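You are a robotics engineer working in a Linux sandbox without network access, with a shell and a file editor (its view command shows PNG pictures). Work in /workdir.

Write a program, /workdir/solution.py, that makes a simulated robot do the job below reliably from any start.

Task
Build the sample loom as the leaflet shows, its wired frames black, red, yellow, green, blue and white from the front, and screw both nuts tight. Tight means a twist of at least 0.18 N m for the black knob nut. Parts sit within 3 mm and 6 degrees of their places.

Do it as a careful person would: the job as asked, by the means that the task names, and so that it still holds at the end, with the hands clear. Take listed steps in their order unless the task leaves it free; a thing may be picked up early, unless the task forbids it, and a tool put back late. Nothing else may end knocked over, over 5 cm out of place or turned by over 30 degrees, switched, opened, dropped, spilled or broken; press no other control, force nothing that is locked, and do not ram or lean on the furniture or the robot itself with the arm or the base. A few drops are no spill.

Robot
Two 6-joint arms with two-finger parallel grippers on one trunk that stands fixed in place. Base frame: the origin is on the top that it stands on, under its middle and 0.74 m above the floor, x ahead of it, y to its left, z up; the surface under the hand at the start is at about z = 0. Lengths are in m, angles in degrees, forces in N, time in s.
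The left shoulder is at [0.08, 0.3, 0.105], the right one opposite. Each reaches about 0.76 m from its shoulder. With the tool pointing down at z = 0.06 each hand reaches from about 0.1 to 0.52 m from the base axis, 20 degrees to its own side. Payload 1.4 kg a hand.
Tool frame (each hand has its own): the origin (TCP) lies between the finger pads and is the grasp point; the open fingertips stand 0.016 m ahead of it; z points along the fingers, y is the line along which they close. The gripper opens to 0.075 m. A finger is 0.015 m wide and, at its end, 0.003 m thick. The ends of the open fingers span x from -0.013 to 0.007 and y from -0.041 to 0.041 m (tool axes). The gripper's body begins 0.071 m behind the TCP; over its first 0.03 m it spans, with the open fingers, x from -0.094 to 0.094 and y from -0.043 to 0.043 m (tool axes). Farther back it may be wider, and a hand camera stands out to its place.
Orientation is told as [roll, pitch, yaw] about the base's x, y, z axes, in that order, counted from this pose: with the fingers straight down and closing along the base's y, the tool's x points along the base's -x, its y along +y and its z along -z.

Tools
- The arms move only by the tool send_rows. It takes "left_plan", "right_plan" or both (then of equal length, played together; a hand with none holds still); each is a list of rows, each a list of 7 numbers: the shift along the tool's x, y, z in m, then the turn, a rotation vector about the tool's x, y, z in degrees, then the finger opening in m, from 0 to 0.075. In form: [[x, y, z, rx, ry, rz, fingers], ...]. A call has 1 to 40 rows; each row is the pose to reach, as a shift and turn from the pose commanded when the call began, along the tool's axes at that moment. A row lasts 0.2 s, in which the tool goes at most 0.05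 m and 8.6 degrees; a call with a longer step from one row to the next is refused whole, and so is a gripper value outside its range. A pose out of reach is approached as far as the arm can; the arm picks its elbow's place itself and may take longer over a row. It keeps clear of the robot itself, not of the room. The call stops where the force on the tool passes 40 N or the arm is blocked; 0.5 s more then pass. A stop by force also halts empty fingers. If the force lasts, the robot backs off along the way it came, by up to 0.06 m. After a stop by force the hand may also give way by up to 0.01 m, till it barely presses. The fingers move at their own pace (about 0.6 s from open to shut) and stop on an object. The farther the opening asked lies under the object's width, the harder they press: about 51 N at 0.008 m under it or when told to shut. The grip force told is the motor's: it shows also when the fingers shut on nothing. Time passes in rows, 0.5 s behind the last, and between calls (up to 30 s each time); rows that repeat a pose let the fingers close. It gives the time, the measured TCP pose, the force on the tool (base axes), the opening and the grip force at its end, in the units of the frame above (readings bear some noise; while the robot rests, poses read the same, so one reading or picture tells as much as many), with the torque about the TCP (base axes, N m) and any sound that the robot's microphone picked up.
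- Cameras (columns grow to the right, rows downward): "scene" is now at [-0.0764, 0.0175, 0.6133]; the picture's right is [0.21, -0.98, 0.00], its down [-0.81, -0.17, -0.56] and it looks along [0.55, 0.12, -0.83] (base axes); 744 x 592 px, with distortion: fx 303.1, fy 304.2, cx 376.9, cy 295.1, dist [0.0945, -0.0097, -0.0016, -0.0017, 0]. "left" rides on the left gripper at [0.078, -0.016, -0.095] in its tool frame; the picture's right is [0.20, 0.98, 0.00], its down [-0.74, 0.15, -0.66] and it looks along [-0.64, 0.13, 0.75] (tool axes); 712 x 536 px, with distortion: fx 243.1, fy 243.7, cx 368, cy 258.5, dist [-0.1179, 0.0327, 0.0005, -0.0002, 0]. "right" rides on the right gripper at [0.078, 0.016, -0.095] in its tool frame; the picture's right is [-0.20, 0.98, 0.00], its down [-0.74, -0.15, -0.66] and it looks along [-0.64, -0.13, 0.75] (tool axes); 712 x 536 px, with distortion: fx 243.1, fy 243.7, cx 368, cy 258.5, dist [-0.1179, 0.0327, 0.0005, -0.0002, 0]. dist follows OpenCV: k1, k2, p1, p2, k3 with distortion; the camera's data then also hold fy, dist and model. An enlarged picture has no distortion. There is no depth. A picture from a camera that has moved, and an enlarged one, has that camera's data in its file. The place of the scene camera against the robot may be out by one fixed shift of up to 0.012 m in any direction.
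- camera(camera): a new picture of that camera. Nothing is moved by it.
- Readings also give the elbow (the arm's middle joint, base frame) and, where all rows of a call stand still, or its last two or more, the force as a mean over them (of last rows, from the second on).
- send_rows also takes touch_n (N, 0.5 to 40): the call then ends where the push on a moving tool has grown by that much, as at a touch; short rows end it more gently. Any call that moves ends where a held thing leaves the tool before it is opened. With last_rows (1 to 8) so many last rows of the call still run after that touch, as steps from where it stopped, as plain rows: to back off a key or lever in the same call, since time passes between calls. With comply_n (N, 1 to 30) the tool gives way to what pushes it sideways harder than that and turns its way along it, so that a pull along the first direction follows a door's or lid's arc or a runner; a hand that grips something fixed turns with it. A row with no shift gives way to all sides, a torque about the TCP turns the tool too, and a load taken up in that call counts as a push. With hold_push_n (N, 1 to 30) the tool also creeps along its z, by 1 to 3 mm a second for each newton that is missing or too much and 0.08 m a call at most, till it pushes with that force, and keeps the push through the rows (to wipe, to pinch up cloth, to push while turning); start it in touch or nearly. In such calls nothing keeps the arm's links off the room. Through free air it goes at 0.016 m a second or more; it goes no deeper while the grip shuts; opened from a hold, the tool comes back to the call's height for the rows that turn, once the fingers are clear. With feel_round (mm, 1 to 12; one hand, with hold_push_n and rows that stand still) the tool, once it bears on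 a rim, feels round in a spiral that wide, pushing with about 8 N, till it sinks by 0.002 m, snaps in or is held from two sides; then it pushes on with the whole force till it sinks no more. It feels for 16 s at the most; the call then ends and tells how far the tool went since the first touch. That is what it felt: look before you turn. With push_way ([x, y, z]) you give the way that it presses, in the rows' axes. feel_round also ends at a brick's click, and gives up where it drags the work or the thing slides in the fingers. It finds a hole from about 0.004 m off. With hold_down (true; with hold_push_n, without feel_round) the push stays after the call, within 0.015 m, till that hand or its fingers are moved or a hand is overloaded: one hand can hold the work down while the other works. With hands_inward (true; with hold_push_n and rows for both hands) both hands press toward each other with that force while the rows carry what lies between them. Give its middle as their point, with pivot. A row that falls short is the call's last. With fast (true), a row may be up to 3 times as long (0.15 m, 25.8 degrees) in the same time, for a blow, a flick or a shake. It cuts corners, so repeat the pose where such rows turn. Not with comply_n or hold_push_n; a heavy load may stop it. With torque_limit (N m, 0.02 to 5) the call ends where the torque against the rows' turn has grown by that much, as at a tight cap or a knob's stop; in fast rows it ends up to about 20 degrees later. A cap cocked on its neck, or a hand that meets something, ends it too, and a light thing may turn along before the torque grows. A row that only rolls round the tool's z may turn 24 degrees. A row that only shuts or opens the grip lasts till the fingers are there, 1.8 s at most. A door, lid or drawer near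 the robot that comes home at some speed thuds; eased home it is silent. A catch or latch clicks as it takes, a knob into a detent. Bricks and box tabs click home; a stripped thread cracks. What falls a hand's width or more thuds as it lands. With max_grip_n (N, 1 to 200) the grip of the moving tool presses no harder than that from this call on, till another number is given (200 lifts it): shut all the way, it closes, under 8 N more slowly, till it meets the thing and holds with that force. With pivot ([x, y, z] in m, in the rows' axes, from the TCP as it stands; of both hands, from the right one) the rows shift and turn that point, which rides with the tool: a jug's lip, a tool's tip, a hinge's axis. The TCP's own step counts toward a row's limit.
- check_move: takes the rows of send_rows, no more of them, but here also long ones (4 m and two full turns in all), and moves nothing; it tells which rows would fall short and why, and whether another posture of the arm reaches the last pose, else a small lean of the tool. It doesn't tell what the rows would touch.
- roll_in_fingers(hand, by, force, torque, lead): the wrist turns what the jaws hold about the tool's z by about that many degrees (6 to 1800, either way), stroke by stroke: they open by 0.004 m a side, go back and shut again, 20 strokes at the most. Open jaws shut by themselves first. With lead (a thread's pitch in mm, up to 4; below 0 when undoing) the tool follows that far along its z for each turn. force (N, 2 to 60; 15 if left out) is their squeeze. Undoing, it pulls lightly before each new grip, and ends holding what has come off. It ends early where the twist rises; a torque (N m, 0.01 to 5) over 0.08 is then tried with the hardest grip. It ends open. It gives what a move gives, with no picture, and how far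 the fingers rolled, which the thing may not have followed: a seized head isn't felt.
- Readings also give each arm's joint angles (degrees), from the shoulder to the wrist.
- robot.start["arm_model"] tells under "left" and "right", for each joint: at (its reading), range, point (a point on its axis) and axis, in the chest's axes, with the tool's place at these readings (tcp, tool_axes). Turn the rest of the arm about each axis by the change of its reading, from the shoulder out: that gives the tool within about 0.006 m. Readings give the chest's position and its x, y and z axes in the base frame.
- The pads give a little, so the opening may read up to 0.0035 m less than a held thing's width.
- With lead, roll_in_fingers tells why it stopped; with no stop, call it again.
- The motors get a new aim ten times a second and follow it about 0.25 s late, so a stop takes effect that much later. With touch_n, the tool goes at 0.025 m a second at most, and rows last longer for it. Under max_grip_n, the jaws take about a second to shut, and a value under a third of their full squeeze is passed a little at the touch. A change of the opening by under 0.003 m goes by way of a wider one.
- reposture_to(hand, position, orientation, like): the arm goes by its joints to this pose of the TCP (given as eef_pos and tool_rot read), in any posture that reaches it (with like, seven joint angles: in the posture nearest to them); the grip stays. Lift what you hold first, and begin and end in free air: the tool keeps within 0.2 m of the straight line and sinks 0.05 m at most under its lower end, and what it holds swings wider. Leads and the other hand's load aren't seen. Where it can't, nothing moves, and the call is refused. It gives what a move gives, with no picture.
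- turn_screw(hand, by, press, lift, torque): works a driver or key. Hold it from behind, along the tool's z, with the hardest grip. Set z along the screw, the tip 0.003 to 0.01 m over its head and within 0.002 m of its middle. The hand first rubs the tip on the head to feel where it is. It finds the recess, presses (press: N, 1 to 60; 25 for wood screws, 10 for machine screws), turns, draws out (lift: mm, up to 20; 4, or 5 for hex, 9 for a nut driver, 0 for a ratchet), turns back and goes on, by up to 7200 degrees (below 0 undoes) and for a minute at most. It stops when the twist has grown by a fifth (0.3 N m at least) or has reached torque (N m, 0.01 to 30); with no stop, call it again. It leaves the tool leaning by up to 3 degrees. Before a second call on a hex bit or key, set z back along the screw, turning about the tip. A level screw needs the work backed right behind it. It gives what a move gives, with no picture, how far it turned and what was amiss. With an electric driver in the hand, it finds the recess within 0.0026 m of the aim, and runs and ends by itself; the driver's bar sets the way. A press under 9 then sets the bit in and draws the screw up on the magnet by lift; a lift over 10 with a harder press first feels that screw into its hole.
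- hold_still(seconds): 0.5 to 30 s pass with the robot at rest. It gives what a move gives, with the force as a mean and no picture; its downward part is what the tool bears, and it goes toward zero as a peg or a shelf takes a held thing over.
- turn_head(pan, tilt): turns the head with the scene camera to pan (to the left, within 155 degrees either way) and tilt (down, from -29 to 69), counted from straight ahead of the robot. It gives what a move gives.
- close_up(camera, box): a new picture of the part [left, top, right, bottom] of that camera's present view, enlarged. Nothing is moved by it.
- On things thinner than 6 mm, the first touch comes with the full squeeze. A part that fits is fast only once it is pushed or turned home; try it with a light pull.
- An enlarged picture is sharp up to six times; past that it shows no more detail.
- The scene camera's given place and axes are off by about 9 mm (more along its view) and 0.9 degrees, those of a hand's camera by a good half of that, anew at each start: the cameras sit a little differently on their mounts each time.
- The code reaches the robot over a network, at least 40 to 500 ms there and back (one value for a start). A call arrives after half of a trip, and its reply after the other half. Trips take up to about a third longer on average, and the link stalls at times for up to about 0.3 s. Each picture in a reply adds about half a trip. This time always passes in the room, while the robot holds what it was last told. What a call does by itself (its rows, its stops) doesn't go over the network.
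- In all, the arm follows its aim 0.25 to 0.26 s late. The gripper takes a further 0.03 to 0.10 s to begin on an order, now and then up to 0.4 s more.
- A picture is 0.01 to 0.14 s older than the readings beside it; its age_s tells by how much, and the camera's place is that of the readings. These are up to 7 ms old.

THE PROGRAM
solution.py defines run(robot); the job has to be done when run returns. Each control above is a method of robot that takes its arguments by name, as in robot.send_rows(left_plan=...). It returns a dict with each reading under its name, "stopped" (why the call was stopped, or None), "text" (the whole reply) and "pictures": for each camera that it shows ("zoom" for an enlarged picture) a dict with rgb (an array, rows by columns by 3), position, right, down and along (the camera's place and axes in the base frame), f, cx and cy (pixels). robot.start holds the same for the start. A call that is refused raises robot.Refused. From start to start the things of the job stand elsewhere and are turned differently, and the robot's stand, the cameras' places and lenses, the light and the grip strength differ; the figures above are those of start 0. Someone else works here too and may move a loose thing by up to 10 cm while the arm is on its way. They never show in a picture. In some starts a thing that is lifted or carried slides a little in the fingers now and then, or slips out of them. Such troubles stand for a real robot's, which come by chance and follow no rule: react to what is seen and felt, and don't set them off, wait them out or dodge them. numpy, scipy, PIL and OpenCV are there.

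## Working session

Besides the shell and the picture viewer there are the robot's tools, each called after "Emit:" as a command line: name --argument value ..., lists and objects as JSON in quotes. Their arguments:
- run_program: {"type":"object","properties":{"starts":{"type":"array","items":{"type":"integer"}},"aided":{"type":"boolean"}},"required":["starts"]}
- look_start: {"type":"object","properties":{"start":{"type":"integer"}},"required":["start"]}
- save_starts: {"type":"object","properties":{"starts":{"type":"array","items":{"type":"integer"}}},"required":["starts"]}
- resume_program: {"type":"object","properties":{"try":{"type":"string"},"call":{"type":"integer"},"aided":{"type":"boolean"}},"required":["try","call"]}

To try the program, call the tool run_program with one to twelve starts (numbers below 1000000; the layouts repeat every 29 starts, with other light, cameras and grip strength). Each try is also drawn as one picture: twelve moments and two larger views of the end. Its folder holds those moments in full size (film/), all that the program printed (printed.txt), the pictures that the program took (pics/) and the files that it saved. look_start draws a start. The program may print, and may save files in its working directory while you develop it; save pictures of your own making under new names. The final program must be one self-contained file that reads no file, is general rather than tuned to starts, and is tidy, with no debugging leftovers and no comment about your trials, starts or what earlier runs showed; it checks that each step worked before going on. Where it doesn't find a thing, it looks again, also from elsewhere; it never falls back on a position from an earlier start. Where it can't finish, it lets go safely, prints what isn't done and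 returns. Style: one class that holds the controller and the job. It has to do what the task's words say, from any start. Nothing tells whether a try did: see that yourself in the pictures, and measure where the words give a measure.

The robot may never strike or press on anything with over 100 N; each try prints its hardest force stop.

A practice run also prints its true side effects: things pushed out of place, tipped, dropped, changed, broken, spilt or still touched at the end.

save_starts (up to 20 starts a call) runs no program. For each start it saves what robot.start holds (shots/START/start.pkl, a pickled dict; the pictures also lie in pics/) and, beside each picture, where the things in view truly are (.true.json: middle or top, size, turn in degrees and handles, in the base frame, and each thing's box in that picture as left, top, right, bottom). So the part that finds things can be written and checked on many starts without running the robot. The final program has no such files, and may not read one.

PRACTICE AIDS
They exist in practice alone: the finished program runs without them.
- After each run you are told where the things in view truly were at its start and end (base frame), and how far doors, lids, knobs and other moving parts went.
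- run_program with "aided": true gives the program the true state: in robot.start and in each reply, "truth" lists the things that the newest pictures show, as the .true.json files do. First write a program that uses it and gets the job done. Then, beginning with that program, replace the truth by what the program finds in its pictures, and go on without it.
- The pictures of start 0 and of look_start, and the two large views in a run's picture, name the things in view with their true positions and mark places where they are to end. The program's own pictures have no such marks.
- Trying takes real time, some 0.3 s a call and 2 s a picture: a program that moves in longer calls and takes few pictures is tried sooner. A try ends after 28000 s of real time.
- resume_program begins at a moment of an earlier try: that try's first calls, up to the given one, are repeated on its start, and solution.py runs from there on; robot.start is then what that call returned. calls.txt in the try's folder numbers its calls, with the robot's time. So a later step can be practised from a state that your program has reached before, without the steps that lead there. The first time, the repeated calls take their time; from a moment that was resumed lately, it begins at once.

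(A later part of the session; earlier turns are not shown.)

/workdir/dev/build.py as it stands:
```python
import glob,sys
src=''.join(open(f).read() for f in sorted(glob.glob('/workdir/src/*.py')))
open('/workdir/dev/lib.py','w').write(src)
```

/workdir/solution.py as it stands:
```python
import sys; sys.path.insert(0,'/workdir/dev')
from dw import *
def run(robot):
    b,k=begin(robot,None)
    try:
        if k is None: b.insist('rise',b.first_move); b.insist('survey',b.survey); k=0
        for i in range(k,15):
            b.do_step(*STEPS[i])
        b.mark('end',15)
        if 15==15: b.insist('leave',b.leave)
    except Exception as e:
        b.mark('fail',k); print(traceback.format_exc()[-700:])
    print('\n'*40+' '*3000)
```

Emit:
run_program --starts '[200,201,202,203,204,205,206,207,208,209]'

```text
start 200: the program ran to its end; ended at 1659 s after 1050 calls; force stops 0; side effects: none; picture: runs/033_start200/film.png
truly, at the start (base frame, m): loom base middle [0.38, 0.046, 0.078], turned -88.0 degrees; loom side frame middle [0.355, 0.424, 0.064], turned -90.0 degrees; loom side frame middle [0.355, 0.372, 0.064], turned -90.0 degrees; red heddle shaft middle [0.457, -0.192, 0.047], turned -90.0 degrees; yellow heddle shaft middle [0.352, -0.192, 0.047], turned -90.0 degrees; green heddle shaft middle [0.492, -0.192, 0.047], turned -90.0 degrees; blue heddle shaft middle [0.422, -0.192, 0.047], turned -90.0 degrees; black reed middle [0.527, -0.192, 0.047], turned -90.0 degrees; white raddle middle [0.387, -0.192, 0.047], turned -90.0 degrees; purple warp beam middle [0.273, -0.196, 0.016], turned -85.0 degrees; bare cloth beam middle [0.106, -0.107, 0.016], turned -7.0 degrees; cross bar middle [0.2, 0.27, 0.008], turned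 175.0 degrees; cross bar middle [0.303, 0.329, 0.008], turned -2.0 degrees; top rail middle [0.356, 0.214, 0.006], turned 180.0 degrees; black knob nut middle [0.428, 0.303, 0.008], turned -71.0 degrees; black knob nut middle [0.495, 0.282, 0.008], turned -104.0 degrees
truly, at the end (base frame, m): loom base middle [0.38, 0.045, 0.078], turned -88.0 degrees; loom side frame middle [0.377, 0.117, 0.074], turned -88.0 degrees; loom side frame middle [0.382, -0.026, 0.074], turned -88.0 degrees; red heddle shaft middle [0.355, 0.044, 0.087], turned -88.0 degrees; yellow heddle shaft middle [0.371, 0.045, 0.087], turned -88.0 degrees; green heddle shaft middle [0.387, 0.045, 0.087], turned -88.0 degrees; blue heddle shaft middle [0.403, 0.046, 0.087], turned -88.0 degrees; black reed middle [0.338, 0.045, 0.087], turned -88.0 degrees; white raddle middle [0.422, 0.047, 0.087], turned -88.0 degrees; bare cloth beam middle [0.299, 0.043, 0.051], turned -88.0 degrees; cross bar middle [0.269, 0.041, 0.068], turned 92.0 degrees; cross bar middle [0.49, 0.048, 0.068], turned -88.0 degrees; top rail middle [0.38, 0.045, 0.137], turned 92.0 degrees; black knob nut middle [0.383, -0.056, 0.151], turned -136.0 degrees; black knob nut middle [0.376, 0.146, 0.151], turned -107.0 degrees

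start 201: the program ran to its end; ended at 1523 s after 961 calls; force stops 0; side effects: none; picture: runs/033_start201/film.png
truly, at the start (base frame, m): loom base middle [0.387, 0.051, 0.078], turned -92.0 degrees; loom side frame middle [0.355, 0.424, 0.064], turned -90.0 degrees; loom side frame middle [0.355, 0.372, 0.064], turned -90.0 degrees; red heddle shaft middle [0.457, -0.192, 0.047], turned -90.0 degrees; yellow heddle shaft middle [0.352, -0.192, 0.047], turned -90.0 degrees; green heddle shaft middle [0.492, -0.192, 0.047], turned -90.0 degrees; blue heddle shaft middle [0.422, -0.192, 0.047], turned -90.0 degrees; black reed middle [0.527, -0.192, 0.047], turned -90.0 degrees; white raddle middle [0.387, -0.192, 0.047], turned -90.0 degrees; purple warp beam middle [0.118, -0.075, 0.016], turned -85.0 degrees; bare cloth beam middle [0.246, -0.328, 0.016], turned -91.0 degrees; cross bar middle [0.305, 0.266, 0.008], turned 0.0 degrees; cross bar middle [0.395, 0.329, 0.008], turned 2.0 degrees; top rail middle [0.321, 0.218, 0.006], turned 0.0 degrees; black knob nut middle [0.483, 0.206, 0.008], turned -70.0 degrees; black knob nut middle [0.511, 0.279, 0.008], turned -22.0 degrees
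truly, at the end (base frame, m): loom base middle [0.387, 0.051, 0.078], turned -92.0 degrees; loom side frame middle [0.39, 0.122, 0.074], turned -92.0 degrees; loom side frame middle [0.384, -0.02, 0.074], turned -92.0 degrees; red heddle shaft middle [0.363, 0.052, 0.087], turned -92.0 degrees; yellow heddle shaft middle [0.379, 0.05, 0.087], turned -93.0 degrees; green heddle shaft middle [0.395, 0.051, 0.087], turned -93.0 degrees; blue heddle shaft middle [0.411, 0.049, 0.087], turned -93.0 degrees; black reed middle [0.345, 0.052, 0.087], turned -93.0 degrees; white raddle middle [0.429, 0.048, 0.087], turned -93.0 degrees; bare cloth beam middle [0.307, 0.055, 0.051], turned 87.0 degrees; cross bar middle [0.277, 0.057, 0.068], turned -93.0 degrees; cross bar middle [0.498, 0.047, 0.068], turned -93.0 degrees; top rail middle [0.387, 0.05, 0.137], turned -92.0 degrees; black knob nut middle [0.382, -0.05, 0.151], turned -44.0 degrees; black knob nut middle [0.391, 0.152, 0.151], turned -23.0 degrees

start 202: the program ran to its end; ended at 1419 s after 893 calls; force stops 0; side effects: none; picture: runs/033_start202/film.png
truly, at the start (base frame, m): loom base middle [0.351, 0.151, 0.078], turned -89.0 degrees; loom side frame middle [0.355, 0.524, 0.064], turned -90.0 degrees; loom side frame middle [0.355, 0.472, 0.064], turned -90.0 degrees; red heddle shaft middle [0.457, -0.092, 0.047], turned -90.0 degrees; yellow heddle shaft middle [0.352, -0.092, 0.047], turned -90.0 degrees; green heddle shaft middle [0.492, -0.092, 0.047], turned -90.0 degrees; blue heddle shaft middle [0.422, -0.092, 0.047], turned -90.0 degrees; black reed middle [0.527, -0.092, 0.047], turned -90.0 degrees; white raddle middle [0.387, -0.092, 0.047], turned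 -90.0 degrees; purple warp beam middle [0.242, -0.171, 0.016], turned 98.0 degrees; bare cloth beam middle [0.126, -0.062, 0.016], turned -105.0 degrees; cross bar middle [0.266, 0.391, 0.008], turned 177.0 degrees; cross bar middle [0.4, 0.432, 0.008], turned 179.0 degrees; top rail middle [0.313, 0.305, 0.006], turned 1.0 degrees; black knob nut middle [0.471, 0.323, 0.008], turned -107.0 degrees; black knob nut middle [0.471, 0.384, 0.008], turned -98.0 degrees
truly, at the end (base frame, m): loom base middle [0.352, 0.15, 0.078], turned -89.0 degrees; loom side frame middle [0.351, 0.221, 0.074], turned -89.0 degrees; loom side frame middle [0.353, 0.079, 0.074], turned -89.0 degrees; red heddle shaft middle [0.328, 0.15, 0.087], turned -89.0 degrees; yellow heddle shaft middle [0.344, 0.149, 0.087], turned -89.0 degrees; green heddle shaft middle [0.36, 0.149, 0.087], turned -89.0 degrees; blue heddle shaft middle [0.376, 0.151, 0.087], turned -89.0 degrees; black reed middle [0.31, 0.15, 0.087], turned -89.0 degrees; white raddle middle [0.394, 0.151, 0.087], turned -89.0 degrees; bare cloth beam middle [0.272, 0.149, 0.051], turned -89.0 degrees; cross bar middle [0.242, 0.149, 0.068], turned 91.0 degrees; cross bar middle [0.463, 0.151, 0.068], turned 91.0 degrees; top rail middle [0.351, 0.15, 0.137], turned -89.0 degrees; black knob nut middle [0.35, 0.251, 0.151], turned -97.0 degrees; black knob nut middle [0.353, 0.049, 0.151], turned -118.0 degrees

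start 203: the program ran to its end; ended at 1793 s after 965 calls; force stops 0; side effects: none; picture: runs/033_start203/film.png
truly, at the start (base frame, m): loom base middle [0.391, 0.103, 0.078], turned -90.0 degrees; loom side frame middle [0.355, 0.474, 0.064], turned -90.0 degrees; loom side frame middle [0.355, 0.422, 0.064], turned -90.0 degrees; red heddle shaft middle [0.457, -0.142, 0.047], turned -90.0 degrees; yellow heddle shaft middle [0.352, -0.142, 0.047], turned -90.0 degrees; green heddle shaft middle [0.492, -0.142, 0.047], turned -90.0 degrees; blue heddle shaft middle [0.422, -0.142, 0.047], turned -90.0 degrees; black reed middle [0.527, -0.142, 0.047], turned -90.0 degrees; white raddle middle [0.387, -0.142, 0.047], turned -90.0 degrees; purple warp beam middle [0.3, -0.16, 0.016], turned -89.0 degrees; bare cloth beam middle [0.165, -0.063, 0.016], turned 120.0 degrees; cross bar middle [0.305, 0.316, 0.008], turned 0.0 degrees; cross bar middle [0.22, 0.369, 0.008], turned -178.0 degrees; top rail middle [0.331, 0.264, 0.006], turned 0.0 degrees; black knob nut middle [0.398, 0.363, 0.008], turned -113.0 degrees; black knob nut middle [0.452, 0.356, 0.008], turned -70.0 degrees
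truly, at the end (base frame, m): loom base middle [0.391, 0.103, 0.078], turned -90.0 degrees; loom side frame middle [0.391, 0.174, 0.074], turned -90.0 degrees; loom side frame middle [0.392, 0.032, 0.074], turned -90.0 degrees; red heddle shaft middle [0.368, 0.103, 0.087], turned -90.0 degrees; yellow heddle shaft middle [0.383, 0.104, 0.087], turned -90.0 degrees; green heddle shaft middle [0.4, 0.103, 0.087], turned -90.0 degrees; blue heddle shaft middle [0.415, 0.104, 0.087], turned -90.0 degrees; black reed middle [0.349, 0.102, 0.087], turned -90.0 degrees; white raddle middle [0.434, 0.104, 0.087], turned -90.0 degrees; bare cloth beam middle [0.312, 0.103, 0.051], turned 90.0 degrees; cross bar middle [0.502, 0.104, 0.068], turned -90.0 degrees; cross bar middle [0.281, 0.103, 0.068], turned 90.0 degrees; top rail middle [0.39, 0.102, 0.137], turned -90.0 degrees; black knob nut middle [0.391, 0.002, 0.151], turned -142.0 degrees; black knob nut middle [0.391, 0.204, 0.151], turned -69.0 degrees

start 204: the program ran to its end; ended at 1335 s after 889 calls; force stops 0; side effects: none; picture: runs/033_start204/film.png
truly, at the start (base frame, m): loom base middle [0.376, 0.225, 0.078], turned -91.0 degrees; loom side frame middle [0.367, 0.652, 0.058], turned -88.0 degrees; loom side frame middle [0.36, 0.547, 0.058], turned -92.0 degrees; red heddle shaft middle [0.457, 0.008, 0.047], turned -90.0 degrees; yellow heddle shaft middle [0.352, 0.008, 0.047], turned -90.0 degrees; green heddle shaft middle [0.492, 0.008, 0.047], turned -90.0 degrees; blue heddle shaft middle [0.422, 0.008, 0.047], turned -90.0 degrees; black reed middle [0.527, 0.008, 0.047], turned -90.0 degrees; white raddle middle [0.387, 0.008, 0.047], turned -90.0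 degrees; purple warp beam middle [0.282, -0.043, 0.016], turned -88.0 degrees; bare cloth beam middle [0.224, -0.018, 0.016], turned 86.0 degrees; cross bar middle [0.305, 0.466, 0.008], turned 0.0 degrees; cross bar middle [0.213, 0.507, 0.008], turned -2.0 degrees; top rail middle [0.178, 0.408, 0.006], turned -173.0 degrees; black knob nut middle [0.326, 0.389, 0.008], turned -89.0 degrees; black knob nut middle [0.475, 0.469, 0.008], turned -84.0 degrees
truly, at the end (base frame, m): loom base middle [0.376, 0.225, 0.078], turned -91.0 degrees; loom side frame middle [0.378, 0.296, 0.074], turned -91.0 degrees; loom side frame middle [0.375, 0.154, 0.074], turned -91.0 degrees; red heddle shaft middle [0.352, 0.225, 0.087], turned -91.0 degrees; yellow heddle shaft middle [0.368, 0.225, 0.087], turned -91.0 degrees; green heddle shaft middle [0.384, 0.225, 0.087], turned -91.0 degrees; blue heddle shaft middle [0.4, 0.225, 0.087], turned -91.0 degrees; black reed middle [0.334, 0.226, 0.087], turned -91.0 degrees; white raddle middle [0.418, 0.225, 0.087], turned -91.0 degrees; bare cloth beam middle [0.296, 0.226, 0.051], turned 89.0 degrees; cross bar middle [0.265, 0.226, 0.068], turned -91.0 degrees; cross bar middle [0.487, 0.223, 0.068], turned 89.0 degrees; top rail middle [0.376, 0.225, 0.137], turned -91.0 degrees; black knob nut middle [0.374, 0.124, 0.151], turned -37.0 degrees; black knob nut middle [0.378, 0.326, 0.151], turned -55.0 degrees

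start 205: the program ran to its end; ended at 1329 s after 885 calls; force stops 0; side effects: none; picture: runs/033_start205/film.png
truly, at the start (base frame, m): loom base middle [0.389, 0.135, 0.078], turned -93.0 degrees; loom side frame middle [0.335, 0.551, 0.058], turned -88.0 degrees; loom side frame middle [0.355, 0.472, 0.064], turned -90.0 degrees; red heddle shaft middle [0.458, -0.092, 0.047], turned -90.0 degrees; yellow heddle shaft middle [0.353, -0.092, 0.047], turned -90.0 degrees; green heddle shaft middle [0.493, -0.092, 0.047], turned -90.0 degrees; blue heddle shaft middle [0.423, -0.092, 0.047], turned -90.0 degrees; black reed middle [0.528, -0.092, 0.047], turned -90.0 degrees; white raddle middle [0.388, -0.092, 0.047], turned -90.0 degrees; purple warp beam middle [0.153, -0.154, 0.016], turned 3.0 degrees; bare cloth beam middle [0.168, 0.067, 0.016], turned -90.0 degrees; cross bar middle [0.298, 0.366, 0.008], turned 1.0 degrees; cross bar middle [0.247, 0.419, 0.008], turned 2.0 degrees; top rail middle [0.319, 0.307, 0.006], turned 2.0 degrees; black knob nut middle [0.487, 0.322, 0.008], turned -94.0 degrees; black knob nut middle [0.413, 0.412, 0.008], turned -97.0 degrees
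truly, at the end (base frame, m): loom base middle [0.39, 0.134, 0.078], turned -93.0 degrees; loom side frame middle [0.394, 0.205, 0.074], turned -93.0 degrees; loom side frame middle [0.386, 0.063, 0.074], turned -93.0 degrees; red heddle shaft middle [0.366, 0.136, 0.087], turned -93.0 degrees; yellow heddle shaft middle [0.382, 0.135, 0.087], turned -93.0 degrees; green heddle shaft middle [0.398, 0.134, 0.087], turned -93.0 degrees; blue heddle shaft middle [0.414, 0.134, 0.087], turned -93.0 degrees; black reed middle [0.348, 0.137, 0.087], turned -93.0 degrees; white raddle middle [0.432, 0.131, 0.087], turned -93.0 degrees; bare cloth beam middle [0.31, 0.138, 0.051], turned -93.0 degrees; cross bar middle [0.5, 0.129, 0.068], turned -93.0 degrees; cross bar middle [0.279, 0.14, 0.068], turned -93.0 degrees; top rail middle [0.39, 0.135, 0.137], turned -93.0 degrees; black knob nut middle [0.395, 0.235, 0.151], turned -81.0 degrees; black knob nut middle [0.384, 0.033, 0.151], turned -110.0 degrees

start 206: the program ran to its end; ended at 1632 s after 886 calls; force stops 0; side effects: none; picture: runs/033_start206/film.png
truly, at the start (base frame, m): loom base middle [0.38, -0.057, 0.078], turned -94.0 degrees; loom side frame middle [0.355, 0.324, 0.064], turned -90.0 degrees; loom side frame middle [0.355, 0.272, 0.064], turned -90.0 degrees; red heddle shaft middle [0.457, -0.292, 0.047], turned -90.0 degrees; yellow heddle shaft middle [0.352, -0.292, 0.047], turned -90.0 degrees; green heddle shaft middle [0.492, -0.292, 0.047], turned -90.0 degrees; blue heddle shaft middle [0.422, -0.292, 0.047], turned -90.0 degrees; black reed middle [0.527, -0.292, 0.047], turned -90.0 degrees; white raddle middle [0.387, -0.292, 0.047], turned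 -90.0 degrees; purple warp beam middle [0.296, -0.394, 0.016], turned 97.0 degrees; bare cloth beam middle [0.15, -0.349, 0.016], turned 80.0 degrees; cross bar middle [0.159, -0.104, 0.008], turned -52.0 degrees; cross bar middle [0.263, 0.182, 0.008], turned 10.0 degrees; top rail middle [0.305, 0.114, 0.006], turned 3.0 degrees; black knob nut middle [0.399, 0.202, 0.008], turned -108.0 degrees; black knob nut middle [0.462, 0.132, 0.008], turned -78.0 degrees
truly, at the end (base frame, m): loom base middle [0.38, -0.057, 0.078], turned -94.0 degrees; loom side frame middle [0.386, 0.014, 0.074], turned -94.0 degrees; loom side frame middle [0.376, -0.129, 0.074], turned -94.0 degrees; red heddle shaft middle [0.357, -0.055, 0.087], turned -94.0 degrees; yellow heddle shaft middle [0.373, -0.057, 0.087], turned -94.0 degrees; green heddle shaft middle [0.388, -0.059, 0.087], turned -94.0 degrees; blue heddle shaft middle [0.404, -0.059, 0.087], turned -94.0 degrees; black reed middle [0.338, -0.055, 0.087], turned -94.0 degrees; white raddle middle [0.423, -0.061, 0.087], turned -94.0 degrees; bare cloth beam middle [0.3, -0.052, 0.051], turned -94.0 degrees; cross bar middle [0.491, -0.066, 0.068], turned -94.0 degrees; cross bar middle [0.27, -0.049, 0.068], turned -94.0 degrees; top rail middle [0.38, -0.058, 0.137], turned 86.0 degrees; black knob nut middle [0.373, -0.158, 0.151], turned -110.0 degrees; black knob nut middle [0.388, 0.043, 0.151], turned -21.0 degrees

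start 207: the program ran to its end; ended at 1335 s after 867 calls; force stops 0; side effects: none; picture: runs/033_start207/film.png
truly, at the start (base frame, m): loom base middle [0.376, 0.148, 0.078], turned -89.0 degrees; loom side frame middle [0.355, 0.524, 0.064], turned -90.0 degrees; loom side frame middle [0.355, 0.472, 0.064], turned -90.0 degrees; red heddle shaft middle [0.457, -0.092, 0.047], turned -90.0 degrees; yellow heddle shaft middle [0.352, -0.092, 0.047], turned -90.0 degrees; green heddle shaft middle [0.492, -0.092, 0.047], turned -90.0 degrees; blue heddle shaft middle [0.422, -0.092, 0.047], turned -90.0 degrees; black reed middle [0.527, -0.092, 0.047], turned -90.0 degrees; white raddle middle [0.387, -0.092, 0.047], turned -90.0 degrees; purple warp beam middle [0.283, -0.097, 0.016], turned 76.0 degrees; bare cloth beam middle [0.125, -0.095, 0.016], turned -72.0 degrees; cross bar middle [0.214, 0.372, 0.008], turned 1.0 degrees; cross bar middle [0.27, 0.423, 0.008], turned -4.0 degrees; top rail middle [0.29, 0.316, 0.006], turned -2.0 degrees; black knob nut middle [0.446, 0.299, 0.008], turned -98.0 degrees; black knob nut middle [0.45, 0.392, 0.008], turned 88.0 degrees
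truly, at the end (base frame, m): loom base middle [0.376, 0.148, 0.078], turned -89.0 degrees; loom side frame middle [0.375, 0.219, 0.074], turned -89.0 degrees; loom side frame middle [0.377, 0.077, 0.074], turned -89.0 degrees; red heddle shaft middle [0.352, 0.148, 0.087], turned -89.0 degrees; yellow heddle shaft middle [0.368, 0.148, 0.087], turned -89.0 degrees; green heddle shaft middle [0.384, 0.148, 0.087], turned -89.0 degrees; blue heddle shaft middle [0.4, 0.149, 0.087], turned -89.0 degrees; black reed middle [0.335, 0.147, 0.087], turned -89.0 degrees; white raddle middle [0.418, 0.149, 0.087], turned -89.0 degrees; bare cloth beam middle [0.296, 0.147, 0.051], turned -89.0 degrees; cross bar middle [0.266, 0.147, 0.068], turned 91.0 degrees; cross bar middle [0.487, 0.149, 0.068], turned -89.0 degrees; top rail middle [0.376, 0.147, 0.137], turned -89.0 degrees; black knob nut middle [0.374, 0.249, 0.151], turned -10.0 degrees; black knob nut middle [0.377, 0.047, 0.151], turned 62.0 degrees

start 208: the program ran to its end; ended at 1431 s after 850 calls; force stops 0; side effects: none; picture: runs/033_start208/film.png
truly, at the start (base frame, m): loom base middle [0.365, 0.225, 0.078], turned -89.0 degrees; loom side frame middle [0.355, 0.624, 0.064], turned -90.0 degrees; loom side frame middle [0.355, 0.572, 0.064], turned -90.0 degrees; red heddle shaft middle [0.457, 0.008, 0.047], turned -90.0 degrees; yellow heddle shaft middle [0.352, 0.008, 0.047], turned -90.0 degrees; green heddle shaft middle [0.492, 0.008, 0.047], turned -90.0 degrees; blue heddle shaft middle [0.422, 0.008, 0.047], turned -90.0 degrees; black reed middle [0.527, 0.008, 0.047], turned -90.0 degrees; white raddle middle [0.387, 0.008, 0.047], turned -90.0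 degrees; purple warp beam middle [0.276, -0.146, 0.016], turned -19.0 degrees; bare cloth beam middle [0.164, 0.092, 0.016], turned 101.0 degrees; cross bar middle [0.149, 0.453, 0.008], turned -175.0 degrees; cross bar middle [0.223, 0.513, 0.008], turned -12.0 degrees; top rail middle [0.339, 0.391, 0.006], turned 5.0 degrees; black knob nut middle [0.405, 0.469, 0.008], turned 13.0 degrees; black knob nut middle [0.471, 0.522, 0.008], turned -89.0 degrees
truly, at the end (base frame, m): loom base middle [0.365, 0.225, 0.078], turned -89.0 degrees; loom side frame middle [0.364, 0.296, 0.074], turned -89.0 degrees; loom side frame middle [0.367, 0.154, 0.074], turned -89.0 degrees; red heddle shaft middle [0.341, 0.224, 0.087], turned -89.0 degrees; yellow heddle shaft middle [0.357, 0.224, 0.087], turned -89.0 degrees; green heddle shaft middle [0.374, 0.225, 0.087], turned -89.0 degrees; blue heddle shaft middle [0.389, 0.226, 0.087], turned -89.0 degrees; black reed middle [0.324, 0.224, 0.087], turned -89.0 degrees; white raddle middle [0.408, 0.226, 0.087], turned -89.0 degrees; bare cloth beam middle [0.286, 0.223, 0.051], turned 91.0 degrees; cross bar middle [0.255, 0.223, 0.068], turned 91.0 degrees; cross bar middle [0.476, 0.228, 0.068], turned -89.0 degrees; top rail middle [0.366, 0.225, 0.137], turned -89.0 degrees; black knob nut middle [0.367, 0.124, 0.151], turned 10.0 degrees; black knob nut middle [0.363, 0.326, 0.151], turned -68.0 degrees

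start 209: the program ran to its end; ended at 1601 s after 1001 calls; force stops 0; side effects: none; picture: runs/033_start209/film.png
truly, at the start (base frame, m): loom base middle [0.37, 0.097, 0.078], turned -90.0 degrees; loom side frame middle [0.355, 0.474, 0.064], turned -90.0 degrees; loom side frame middle [0.355, 0.422, 0.064], turned -90.0 degrees; red heddle shaft middle [0.457, -0.142, 0.047], turned -90.0 degrees; yellow heddle shaft middle [0.352, -0.142, 0.047], turned -90.0 degrees; green heddle shaft middle [0.492, -0.142, 0.047], turned -90.0 degrees; blue heddle shaft middle [0.422, -0.142, 0.047], turned -90.0 degrees; black reed middle [0.527, -0.142, 0.047], turned -90.0 degrees; white raddle middle [0.387, -0.142, 0.047], turned -90.0 degrees; purple warp beam middle [0.277, -0.123, 0.016], turned -79.0 degrees; bare cloth beam middle [0.075, 0.024, 0.016], turned -90.0 degrees; cross bar middle [0.304, 0.352, 0.008], turned 4.0 degrees; cross bar middle [0.143, 0.068, 0.008], turned -102.0 degrees; top rail middle [0.353, 0.263, 0.006], turned 3.0 degrees; black knob nut middle [0.426, 0.356, 0.008], turned -70.0 degrees; black knob nut middle [0.484, 0.373, 0.008], turned -122.0 degrees
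truly, at the end (base frame, m): loom base middle [0.37, 0.096, 0.078], turned -90.0 degrees; loom side frame middle [0.371, 0.168, 0.074], turned -90.0 degrees; loom side frame middle [0.37, 0.025, 0.074], turned -90.0 degrees; red heddle shaft middle [0.347, 0.096, 0.087], turned -90.0 degrees; yellow heddle shaft middle [0.362, 0.096, 0.087], turned 90.0 degrees; green heddle shaft middle [0.379, 0.097, 0.087], turned -90.0 degrees; blue heddle shaft middle [0.394, 0.096, 0.087], turned -90.0 degrees; black reed middle [0.328, 0.096, 0.087], turned -90.0 degrees; white raddle middle [0.412, 0.097, 0.087], turned -90.0 degrees; bare cloth beam middle [0.291, 0.097, 0.051], turned -90.0 degrees; cross bar middle [0.26, 0.097, 0.068], turned -90.0 degrees; cross bar middle [0.481, 0.096, 0.068], turned -90.0 degrees; top rail middle [0.369, 0.097, 0.137], turned -90.0 degrees; black knob nut middle [0.369, -0.005, 0.151], turned -17.0 degrees; black knob nut middle [0.37, 0.197, 0.151], turned -122.0 degrees
```

```bash
cd /workdir; ls; ls runs | tail -15; cat dev/ev.sh; dev/ev.sh 033 | head -120
```

```text
dev
pics
runs
shots
solution.py
src
src_019
src_024
src_027
src_032
start0
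029_start56
029_start57
030_start49
031_start50
032_start55
033_start200
033_start201
033_start202
033_start203
033_start204
033_start205
033_start206
033_start207
033_start208
033_start209
#!/bin/bash
# events of a run
for d in /workdir/runs/$1_start${2:-*}; do echo "== $(basename $d)"; grep -E 'SETBACK|STOP|Error|Setback:|Missing|DROP|TRACED|RESCUE|SETDOWN|MARK (end|fail)' $d/printed.txt | grep -v -E '^[a-z]*: |SETBACK.*slipped' | sed -E 's/F \[.*\] w/w/; s/^ *([0-9]+) +[0-9.]+/\1/; s/([0-9])\.[0-9]{2}( |\])/&/g; s/([0-9]{2})\.[0-9]*/\1/g; s/ +/ /g; s/ grip .* w / w /' | cut -c1-${3:-130} | tail -${4:-60}; done
== 033_start200
637 SETBACK nut it is not where it was
649 SETBACK nut it is not between the fingers
670 TRACED nut True [352 309 14] up [ 0.06 -0.02 1. ] [0.64 0.64 0.64 0.62] cpu 44
1047 MARK end
== 033_start201
958 MARK end
== 033_start202
215 SETBACK bar it did not enter the notches
890 MARK end
== 033_start203
161 SETBACK bar it is not where it was
241 SETBACK bar the arm was stopped on its way
623 SETBACK nut it does not go down
963 MARK end
== 033_start204
887 MARK end
== 033_start205
358 SETBACK green it does not lie in its seat
883 MARK end
== 033_start206
883 MARK end
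== 033_start207
865 MARK end
== 033_start208
848 MARK end
== 033_start209
109 . send_rows left 27 w 0.0 42 STOP stopped in row 10 (left hand): the held thing left the tool; the commanded pose is now the m
134 TRACED warp True [ 272 -157 15] up [-0.01 -0.01 1. ] [0.64 0.64 0.64 0.64] cpu 13
426 . send_rows right 27 w 0.0 45 STOP stopped in row 13 (right hand): the held thing left the tool; the commanded pose is now the
451 TRACED yellow True [ 436 -115 22] up [-0.99 -0.16 -0.01] [0.69 0.64 0.28 0.24] cpu 20
998 MARK end
```

```bash
cd /workdir; cp -r src src_033; python3 dev/build.py; cp dev/lib.py solution.py; wc solution.py; sed -n 1,420p solution.py
```

```text
  2455  15732 126728 solution.py
"""Builds the sample loom with two soft arms, by looking at every step.

The parts are known as solids. Their edges are fitted to the cameras' pictures, which tells where
they are and where each hand truly is; the hands then close the gap that is seen.
Lengths are in metres and angles in degrees, but the drawings of the parts are in millimetres.
"""
import itertools
from types import SimpleNamespace

import cv2
import numpy as np
from scipy.optimize import linear_sum_assignment
from scipy.spatial import cKDTree
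from scipy.spatial.transform import Rotation

MM = 0.001
DEG = np.pi / 180


# ---------------------------------------------------------------- poses

def rot(axis, angle):
    """Rotation about 'x', 'y' or 'z'; angle may be an array."""
    angle = np.asarray(angle, float) * DEG
    k = 'xyz'.index(axis)
    i, j = (k + 1) % 3, (k + 2) % 3
    R = np.zeros(angle.shape + (3, 3))
    R[..., k, k] = 1
    R[..., i, i] = R[..., j, j] = np.cos(angle)
    R[..., j, i] = np.sin(angle)
    R[..., i, j] = -np.sin(angle)
    return R


def pose(place=(0, 0, 0), R=np.eye(3)):
    place, R = np.asarray(place, float), np.asarray(R, float)
    T = np.zeros(np.broadcast_shapes(place.shape[:-1], R.shape[:-2]) + (4, 4))
    T[..., :3, :3], T[..., :3, 3], T[..., 3, 3] = R, place, 1
    return T


def inverse(T):
    R = np.swapaxes(T[..., :3, :3], -1, -2)
    return pose(-(R @ T[..., :3, 3:])[..., 0], R)


def carry(T, points):
    """Points of a body in the frame that the body's pose T is told in."""
    return points @ np.swapaxes(T[..., :3, :3], -1, -2) + T[..., None, :3, 3]


def nudge(step):
    """The pose for a shift and a rotation vector (radians)."""
    step = np.asarray(step, float)
    return pose(step[..., :3], Rotation.from_rotvec(step[..., 3:]).as_matrix())


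def gap(A, B):
    """The shift and rotation vector (radians), in A's axes, that lead from A to B."""
    D = inverse(A) @ B
    return np.concatenate([D[..., :3, 3], Rotation.from_matrix(D[..., :3, :3]).as_rotvec()], -1)


def adjoint(T):
    """Turns a small shift and turn, told in the axes of a frame at T, into the axes that T is told in."""
    R = T[:3, :3]
    return np.block([[R, np.cross(T[:3, 3], R.T).T], [np.zeros((3, 3)), R]])


def between(A, B, shares):
    return A @ nudge(np.outer(shares, gap(A, B)))


def raised(T, height):
    return pose((0, 0, height)) @ T


def levelled(T):
    """A pose turned about its origin the shortest way to stand upright."""
    return pose(T[:3, 3], Rotation.align_vectors([0, 0, 1], T[:3, 2])[0].as_matrix() @ T[:3, :3])


def heading(T):
    return np.arctan2(T[1, 0], T[0, 0]) / DEG


def unit(v):
    return v / np.maximum(np.linalg.norm(v, axis=-1, keepdims=True), 1e-12)


def facing(place, target):
    """A pose at a place whose z axis points at the target."""
    z = unit(target - place)
    x = unit(np.cross([0.01, 0.02, 1], z))
    return pose(place, np.stack([x, np.cross(z, x), z], -1))


def sizes(shift, turn):
    """Six figures for a pose, from millimetres and degrees given for each axis or for all three."""
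    return np.r_[np.ones(3) * shift * MM, np.ones(3) * turn * DEG]


def spread(shift, turn):
    return np.diag(sizes(shift, turn) ** 2)


def offset(x=0.0, y=0.0, z=0.0, roll=0.0, pitch=0.0, yaw=0.0):
    """A pose from millimetres and degrees."""
    return pose(np.array([x, y, z]) * MM, rot('z', yaw) @ rot('y', pitch) @ rot('x', roll))


# ---------------------------------------------------------------- the arm

SIDE = {'left': 1, 'right': -1}
DOWN = np.diag([-1.0, 1.0, -1.0])
FOOT = {hand: np.array([0.06, 0.3 * side, 0]) for hand, side in SIDE.items()}
TRUNK = np.array([0, 0, 0.045])
SHOULDER = np.array([0.02, 0, 0.105])
UPPER_ARM = np.array([0, 0, 0.264])
FOREARM = np.array([0.245, 0, 0.06])
WRIST = np.array([0, 0, -0.074])
TOOL = np.array([0.044, 0, 0.1663])
OPEN = 0.075
FOREARM_BALLS = np.array([(0, 0, z, 0.045) for z in (0, 0.06, 0.12, 0.18, 0.25)])
HAND_MIDDLE = np.array([[-0.035, 0, -0.1]])
BEND = np.arctan2(FOREARM[2], FOREARM[0]) / DEG
JOINT_LOW = np.array([-148, -88, BEND + 12, -88, -88, -118])
JOINT_HIGH = np.array([148, 118, 175, 88, 88, 118])
JOINT_PLAY = np.array([0.25, 0.29, 0.46, 0.5, 0.38, 0.35])
PLAY_PER_LOAD = np.array([0, 0.57, 0, 0, 0, 0])
STOP_SCATTER = np.array([0.06, 0.12, 0.12, 0.1, 0.08, 0.08])


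def read_pose(reply, hand):
    turn = Rotation.from_euler('xyz', reply[hand + '_tool_rot'], degrees=True)
    return pose(reply[hand + '_eef_pos'], turn.as_matrix() @ DOWN)


def tool_pose(place, yaw=0.0, tilt=0.0):
    """The tool over a place; a positive tilt swings the fingers away from the hand's camera."""
    return pose(place, rot('z', yaw) @ rot('y', -np.asarray(tilt, float)) @ DOWN)


def arm_chain(hand, q):
    """Points on the six joint axes, those axes and the tool's pose at the joint angles q."""
    q = np.moveaxis(np.asarray(q, float), -1, 0)
    swing = rot('z', q[0])
    upper = swing @ rot('y', q[1])
    fore = swing @ rot('y', q[1] + q[2] - 90)
    wrist = swing @ rot('y', q[1] + q[2] + q[3] - 180)
    hand_axes = wrist @ rot('x', q[4])
    R = hand_axes @ rot('z', q[5]) @ DOWN
    shoulder = FOOT[hand] + swing @ SHOULDER
    elbow = shoulder + upper @ UPPER_ARM
    knuckle = elbow + fore @ FOREARM
    centre = knuckle + wrist @ WRIST
    points = np.stack([FOOT[hand] + 0 * centre, shoulder, elbow, knuckle, centre, centre], -2)
    axes = np.stack([swing[..., 2], *[swing[..., 1]] * 3, wrist[..., 0], hand_axes[..., 2]], -2)
    return points, axes, pose(centre + R @ TOOL, R)


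def forward(hand, q):
    return arm_chain(hand, q)[2]


def jacobian(hand, q):
    """The tool's shift and turn, in its own axes, for each radian of each joint."""
    points, axes, T = arm_chain(hand, q)
    return np.hstack([np.cross(axes, T[:3, 3] - points) @ T[:3, :3], axes @ T[:3, :3]]).T


def joint_angles(hand, T):
    """Joint angles, elbow up, for tool poses; the arm is stretched toward those out of reach."""
    centre = T[..., :3, 3] - T[..., :3, :3] @ TOOL - FOOT[hand]
    swing = np.arctan2(centre[..., 1], centre[..., 0]) / DEG
    R = rot('z', -swing) @ T[..., :3, :3] @ DOWN
    pitch = np.arctan2(R[..., 0, 2], R[..., 2, 2])
    lean = -np.arcsin(np.clip(R[..., 1, 2], -1, 1))
    roll = np.arctan2(R[..., 1, 0], R[..., 1, 1])
    out = np.hypot(centre[..., 0], centre[..., 1]) - WRIST[2] * np.sin(pitch) - SHOULDER[0]
    up = centre[..., 2] - WRIST[2] * np.cos(pitch) - SHOULDER[2]
    a, b = np.linalg.norm(UPPER_ARM), np.linalg.norm(FOREARM)
    elbow = np.arccos(np.clip((out ** 2 + up ** 2 - a * a - b * b) / (2 * a * b), -1, 1))
    q2 = (np.arctan2(out, up) - np.arctan2(b * np.sin(elbow), a + b * np.cos(elbow))) / DEG
    q3 = elbow / DEG + BEND
    return np.stack([swing, q2, q3, pitch / DEG + 180 - q2 - q3, lean / DEG, roll / DEG], -1)


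def weight_on_joints(hand, q):
    """About how hard the arm's own weight twists each joint, in kilogram metres."""
    points, axes, T = arm_chain(hand, q)
    masses = [(3, 1.0, points[..., 2, :]), (4, 0.9, points[..., 3, :]), (6, 1.0, carry(T, HAND_MIDDLE)[..., 0, :])]
    return sum(mass * (np.arange(6) < joints) * np.cross(place[..., None, :] - points, axes)[..., 2]
               for joints, mass, place in masses)


def upper_arm_gap(hand, q, balls):
    """How far balls (centre, radius) that ride on the tool stay from the same arm's upper arm, in each posture."""
    points, _, tools = arm_chain(hand, q)
    places, way = carry(tools, balls[:, :3]) - points[:, 1:2], unit(points[:, 2:3] - points[:, 1:2])
    along = np.clip((places * way).sum(-1, keepdims=True), 0, UPPER_ARM[2])
    return (np.linalg.norm(places - along * way, axis=-1) - balls[:, 3]).min(-1) - 0.042


def leeway(q):
    """Degrees left to the nearest end of a joint's range; below zero the pose is out of reach."""
    return np.minimum(q - JOINT_LOW, JOINT_HIGH - q).min(-1)


# ---------------------------------------------------------------- solids

COLOURS = {
    'table': (140, 100, 55), 'cherry': (145, 90, 48), 'pine': (235, 178, 98), 'steel': (200, 175, 135),
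    'post': (160, 118, 78), 'label': (200, 70, 52), 'hole': (45, 33, 22), 'knob': (68, 60, 47),
    'finger': (85, 74, 58), 'purple': (140, 100, 105), 'white': (235, 205, 158), 'blue': (72, 88, 115),
    'green': (82, 120, 60), 'yellow': (250, 180, 42), 'red': (178, 62, 48), 'black': (68, 60, 47),
    'paper': (255, 240, 200), 'any': (141, 101, 56)}
MATERIALS = list(COLOURS)
CONVEX, CONCAVE, ROUND = range(3)


def prism(outline, axis, low, high, material, bevel=0.0, radius=0.0):
    """A convex outline drawn out along an axis; with a radius it stands for a cylinder."""
    k = 'xyz'.index(axis)
    ends = [np.insert(np.asarray(outline, float), k, end, axis=1) * MM for end in (low, high)]
    return loft(*ends, material, bevel, radius)


def loft(first, second, material, bevel=0.0, radius=0.0):
    """The convex solid between two outlines: its planes, and its edges with the faces they join."""
    middle = (first.mean(0) + second.mean(0)) / 2
    ahead = np.roll(first, -1, 0)
    normals = [np.cross(ahead - first, second - first)]
    normals += [np.cross(end[1] - end[0], end[2] - end[0])[None] for end in (first, second)]
    anchors = np.vstack([first, first[:1], second[:1]])
    normals = unit(np.vstack(normals))
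    normals *= np.sign(((anchors - middle) * normals).sum(1))[:, None]
    edges = []
    for i in range(len(first)):
        edges.append((first[i - 1], first[i], normals[:-2][i - 1], normals[-2], bevel * MM, CONVEX))
        edges.append((second[i - 1], second[i], normals[:-2][i - 1], normals[-1], bevel * MM, CONVEX))
        if not radius:
            edges.append((first[i], second[i], normals[:-2][i - 1], normals[i], bevel * MM, CONVEX))
    if radius:
        a, b = first.mean(0), second.mean(0)
        edges += [(*ends, normals[0], normals[0], radius * MM, ROUND) for ends in ((a, b), (b, a))]
    return SimpleNamespace(normals=normals, offsets=(normals * anchors).sum(1), edges=edges,
                           corners=np.vstack([first, second]), material=MATERIALS.index(material))


def box(x, y, z, material, bevel=0.0):
    """Each extent is a pair of ends, or one number for a half width about zero."""
    x, y, z = [(-e, e) if np.isscalar(e) else e for e in (x, y, z)]
    return prism([(x[0], y[0]), (x[1], y[0]), (x[1], y[1]), (x[0], y[1])], 'z', *z, material, bevel)


def polygon(centre, radius, sides):
    turn = (np.arange(sides) + 0.5) * 2 * np.pi / sides
    return np.add(centre, np.c_[np.cos(turn), np.sin(turn)] * radius / np.cos(np.pi / sides))


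def cylinder(centre, radius, axis, low, high, material, bevel=0.0, sides=16):
    return prism(polygon(centre, radius, sides), axis, low, high, material, bevel, radius)


def depth_outside(shape, points):
    """How far points lie outside a shape, or a little less; below zero they are inside."""
    beyond = points.astype('f4') @ shape.normals.T - shape.offsets
    return np.maximum.reduceat(beyond, shape.starts, axis=-1).min(-1)


def depth_inside(points, bodies):
    """How deep points lie in any of the bodies (shape, pose)."""
    depth = np.zeros(points.shape[:-1])
    for shape, T in bodies:
        local = carry(inverse(T), points)
        near = ((local > shape.low) & (local < shape.high)).all(-1)
        depth[near] = np.maximum(depth[near], -depth_outside(shape, local[near]))
    return depth


def filling(shape, count, rng):
    """Random points inside those solids of a shape that are of its main material."""
    points = rng.uniform(shape.low, shape.high, (8 * count, 3))
    depths = np.maximum.reduceat(points @ shape.normals.T - shape.offsets, shape.starts, axis=1)
    return points[depths[:, shape.materials == shape.materials[0]].min(1) < 0][:count]


def make_shape(solids, spacing=2.0):
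    """Joins solids into one shape, with sample points along the edges that remain on its outside."""
    counts = [len(s.offsets) for s in solids]
    corners = np.vstack([s.corners for s in solids])
    shape = SimpleNamespace(
        normals=np.vstack([s.normals for s in solids]).astype('f4'),
        offsets=np.concatenate([s.offsets for s in solids]).astype('f4'),
        starts=np.cumsum([0] + counts[:-1]), owner=np.repeat(np.arange(len(solids)), counts),
        materials=np.array([s.material for s in solids]), corners=corners,
        low=corners.min(0), high=corners.max(0))
    a, b, n1, n2, radius, kind = map(np.array, zip(*[e for s in solids for e in s.edges]))
    length = np.linalg.norm(b - a, axis=1)
    number = np.maximum(1, np.round(length / (spacing * MM))).astype(int)
    edge = np.repeat(np.arange(len(a)), number)
    share = np.concatenate([(np.arange(n) + 0.5) / n for n in number])
    points = a[edge] + (b - a)[edge] * share[:, None]
    n1, n2, radius, kind = n1[edge], n2[edge], radius[edge], kind[edge]
    skew = (n1 * n2).sum(1, keepdims=True)
    off1, off2 = unit(n1 - skew * n2), unit(n2 - skew * n1)
    covered1, covered2, buried = [depth_outside(shape, points + 0.04 * MM * way) < 0
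                                  for way in (n1 - off2, n2 - off1, unit(n1 + n2))]
    concave = (covered1 != covered2) & buried
    keep = (kind == ROUND) | concave | ~(covered1 | covered2 | buried)
    concave &= kind != ROUND
    n1, n2 = [np.where((concave & covered)[:, None], -n, n) for covered, n in ((covered1, n1), (covered2, n2))]
    radius, kind = np.where(concave, 0, radius), np.where(concave, CONCAVE, kind)
    inset = np.where(kind == CONVEX, radius, 0)[:, None] * (n1 + n2) / np.maximum(1 + skew, 0.2)
    shape.edges = SimpleNamespace(
        points=(points - inset)[keep], along=unit(b - a)[edge][keep], n1=n1[keep], n2=n2[keep],
        radius=radius[keep], kind=kind[keep], number=edge[keep], share=share[keep],
        length=(length / number)[edge][keep], slack=(np.where(kind == ROUND, 0.04, 0.6) * radius + 0.15 * MM)[keep])
    return shape


def cast(origin, rays, bodies):
    """Where rays first meet the bodies (shape, pose) or the table: distance, material, normal, body."""
    distance = np.where(rays[:, 2] < 0, -origin[2] / np.minimum(rays[:, 2], -1e-6), 9.0)
    material, met = np.zeros(len(rays), int), np.full(len(rays), -1)
    normal = np.tile([0.0, 0.0, 1.0], (len(rays), 1))
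    for index, (shape, T) in enumerate(bodies):
        start, ways = (origin - T[:3, 3]) @ T[:3, :3], rays @ T[:3, :3] + 1e-12
        slabs = (np.stack([shape.low, shape.high]) - start)[:, None] / ways
        near, far = slabs.min(0).max(1), slabs.max(0).min(1)
        which = np.flatnonzero((near <= far) & (far > 0) & (near < distance))
        if not len(which):
            continue
        slope = ways[which].astype('f4') @ shape.normals.T + np.float32(1e-12)
        reach = (shape.offsets - shape.normals @ start.astype('f4')) / slope
        entries = np.where(slope < 0, reach, -9)
        enter = np.maximum.reduceat(entries, shape.starts, axis=1)
        leave = np.minimum.reduceat(np.where(slope < 0, 9, reach), shape.starts, axis=1)
        enter[(enter > leave) | (enter < 0)] = 99
        solid, first = enter.argmin(1), enter.min(1)
        hit = first < distance[which]
        which, solid = which[hit], solid[hit]
        plane = np.where(shape.owner == solid[:, None], entries[hit], -99).argmax(1)
        distance[which], material[which], met[which] = first[hit], shape.materials[solid], index
        normal[which] = shape.normals[plane] @ T[:3, :3].T
    return distance, material, normal, met



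# ---------------------------------------------------------------- the kit and the hands, in millimetres

FRAMES = ('black', 'red', 'yellow', 'green', 'blue', 'white')
SLOTS = (-42, -24, -8, 8, 24, 42)
RACK_SLOTS = np.arange(6) * 35 - 87.5
GROOVE, STUD = 71, 101
FINGER_LEVELS = (16, 2.5, -14.4, -46, -59)
BOTH = (1, -1)


def draw_base():
    solids = [box(137, 115, (0, 16), 'cherry', 2), box((-132.5, -112), 40, (16, 16.1), 'label')]
    for side in BOTH:
        y, post = side * GROOVE, (0, side * STUD)
        solids += [box(124.5, (y + s * 6.5, y + s * 14.3), (16, 26), 'cherry') for s in BOTH]
        solids += [box((s * 124.5, s * 132.7), (y - 14.3, y + 14.3), (16, 26), 'cherry') for s in BOTH]
        solids += [cylinder(post, 8.5, 'z', 16, 131.2, 'post'), cylinder(post, 8.5, 'z', 131.2, 131.3, 'steel'),
                   cylinder(post, 3.8, 'z', 131.3, 155, 'steel', 0.4, 12)]
    return solids


def draw_side():
    def column(a, b, top, chamfer=(0, 0)):
        right = [(b, top - 1.7), (b - 1.7, top)] if chamfer[1] else [(b, top)]
        left = [(a + 1.7, top), (a, top - 1.7)] if chamfer[0] else [(a, top)]
        return np.array([(a, 0), (b, 0), *right, *left])

    tooth = (1, 1)
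    half = [column(4.65, 11.35, 30), column(11.35, 20.65, 115, tooth), column(20.65, 27.35, 30),
            column(27.35, 38.65, 115, tooth), column(38.65, 45.35, 30), column(45.35, 56, 82, tooth),
            column(56, 74.7, 52, (0, 1)), column(74.7, 85.3, 30), column(85.3, 106.7, 64, tooth),
            column(106.7, 115.3, 48), column(115.3, 124, 64, tooth)]
    outlines = [column(-4.65, 4.65, 115, tooth)] + [outline * [s, 1] for outline in half for s in BOTH]
    return [prism(outline, 'y', -6, 6, 'pine', 0.2) for outline in outlines]


def draw_frame(colour):
    solids = [box(3, 54, (0, 10), colour, 0.6), box(3, 54, (52, 62), colour, 0.6), box(3, 11, (62, 82), colour, 0.6)]
    for s in BOTH:
        solids += [box(5, (s * 54, s * 64), (0, 62), colour, 0.8), box(3, (s * 64, s * 81), (0, 62), colour, 0.6)]
    return solids


def draw_beam(material, radius):
    solids = [cylinder((0, 0), radius, 'y', -54, 54, material)]
    for s in BOTH:
        solids += [prism(polygon((0, 0), 16, 8), 'y', s * 54, s * 62.3, 'cherry'),
                   cylinder((0, 0), 4.5, 'y', s * 62.3, s * 82.6, 'steel', sides=12)]
    return solids


def draw_bar():
    return [box(8, 64, 8, 'pine', 1.4)] + [box(4, (s * 64, s * 81), 4, 'pine', 0.3) for s in BOTH]


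def draw_rail():
    holes = [cylinder((0, s * STUD), 4.75, 'z', 6, 6.1, 'hole', sides=20) for s in BOTH]
    return [box(20, 115, 6, 'cherry')] + holes


def draw_nut():
    discs = ((9.2, -8, -3, 'knob'), (14, -3, 7.9, 'knob'), (14.5, -2.5, 7.4, 'knob'), (4.6, 7.9, 8, 'hole'))
    return [cylinder((0, 0), radius, 'z', low, high, material, sides=32) for radius, low, high, material in discs]


def draw_rack():
    ends = np.c_[np.r_[-103.4, RACK_SLOTS + 3.5], np.r_[RACK_SLOTS - 3.5, 103.4]]
    return [box(103.4, 79, (0, 6), 'cherry', 0.8)] + [
        box(x, (s * 67, s * 79), (6, 26), 'cherry', 0.8) for x in ends for s in BOTH]
```

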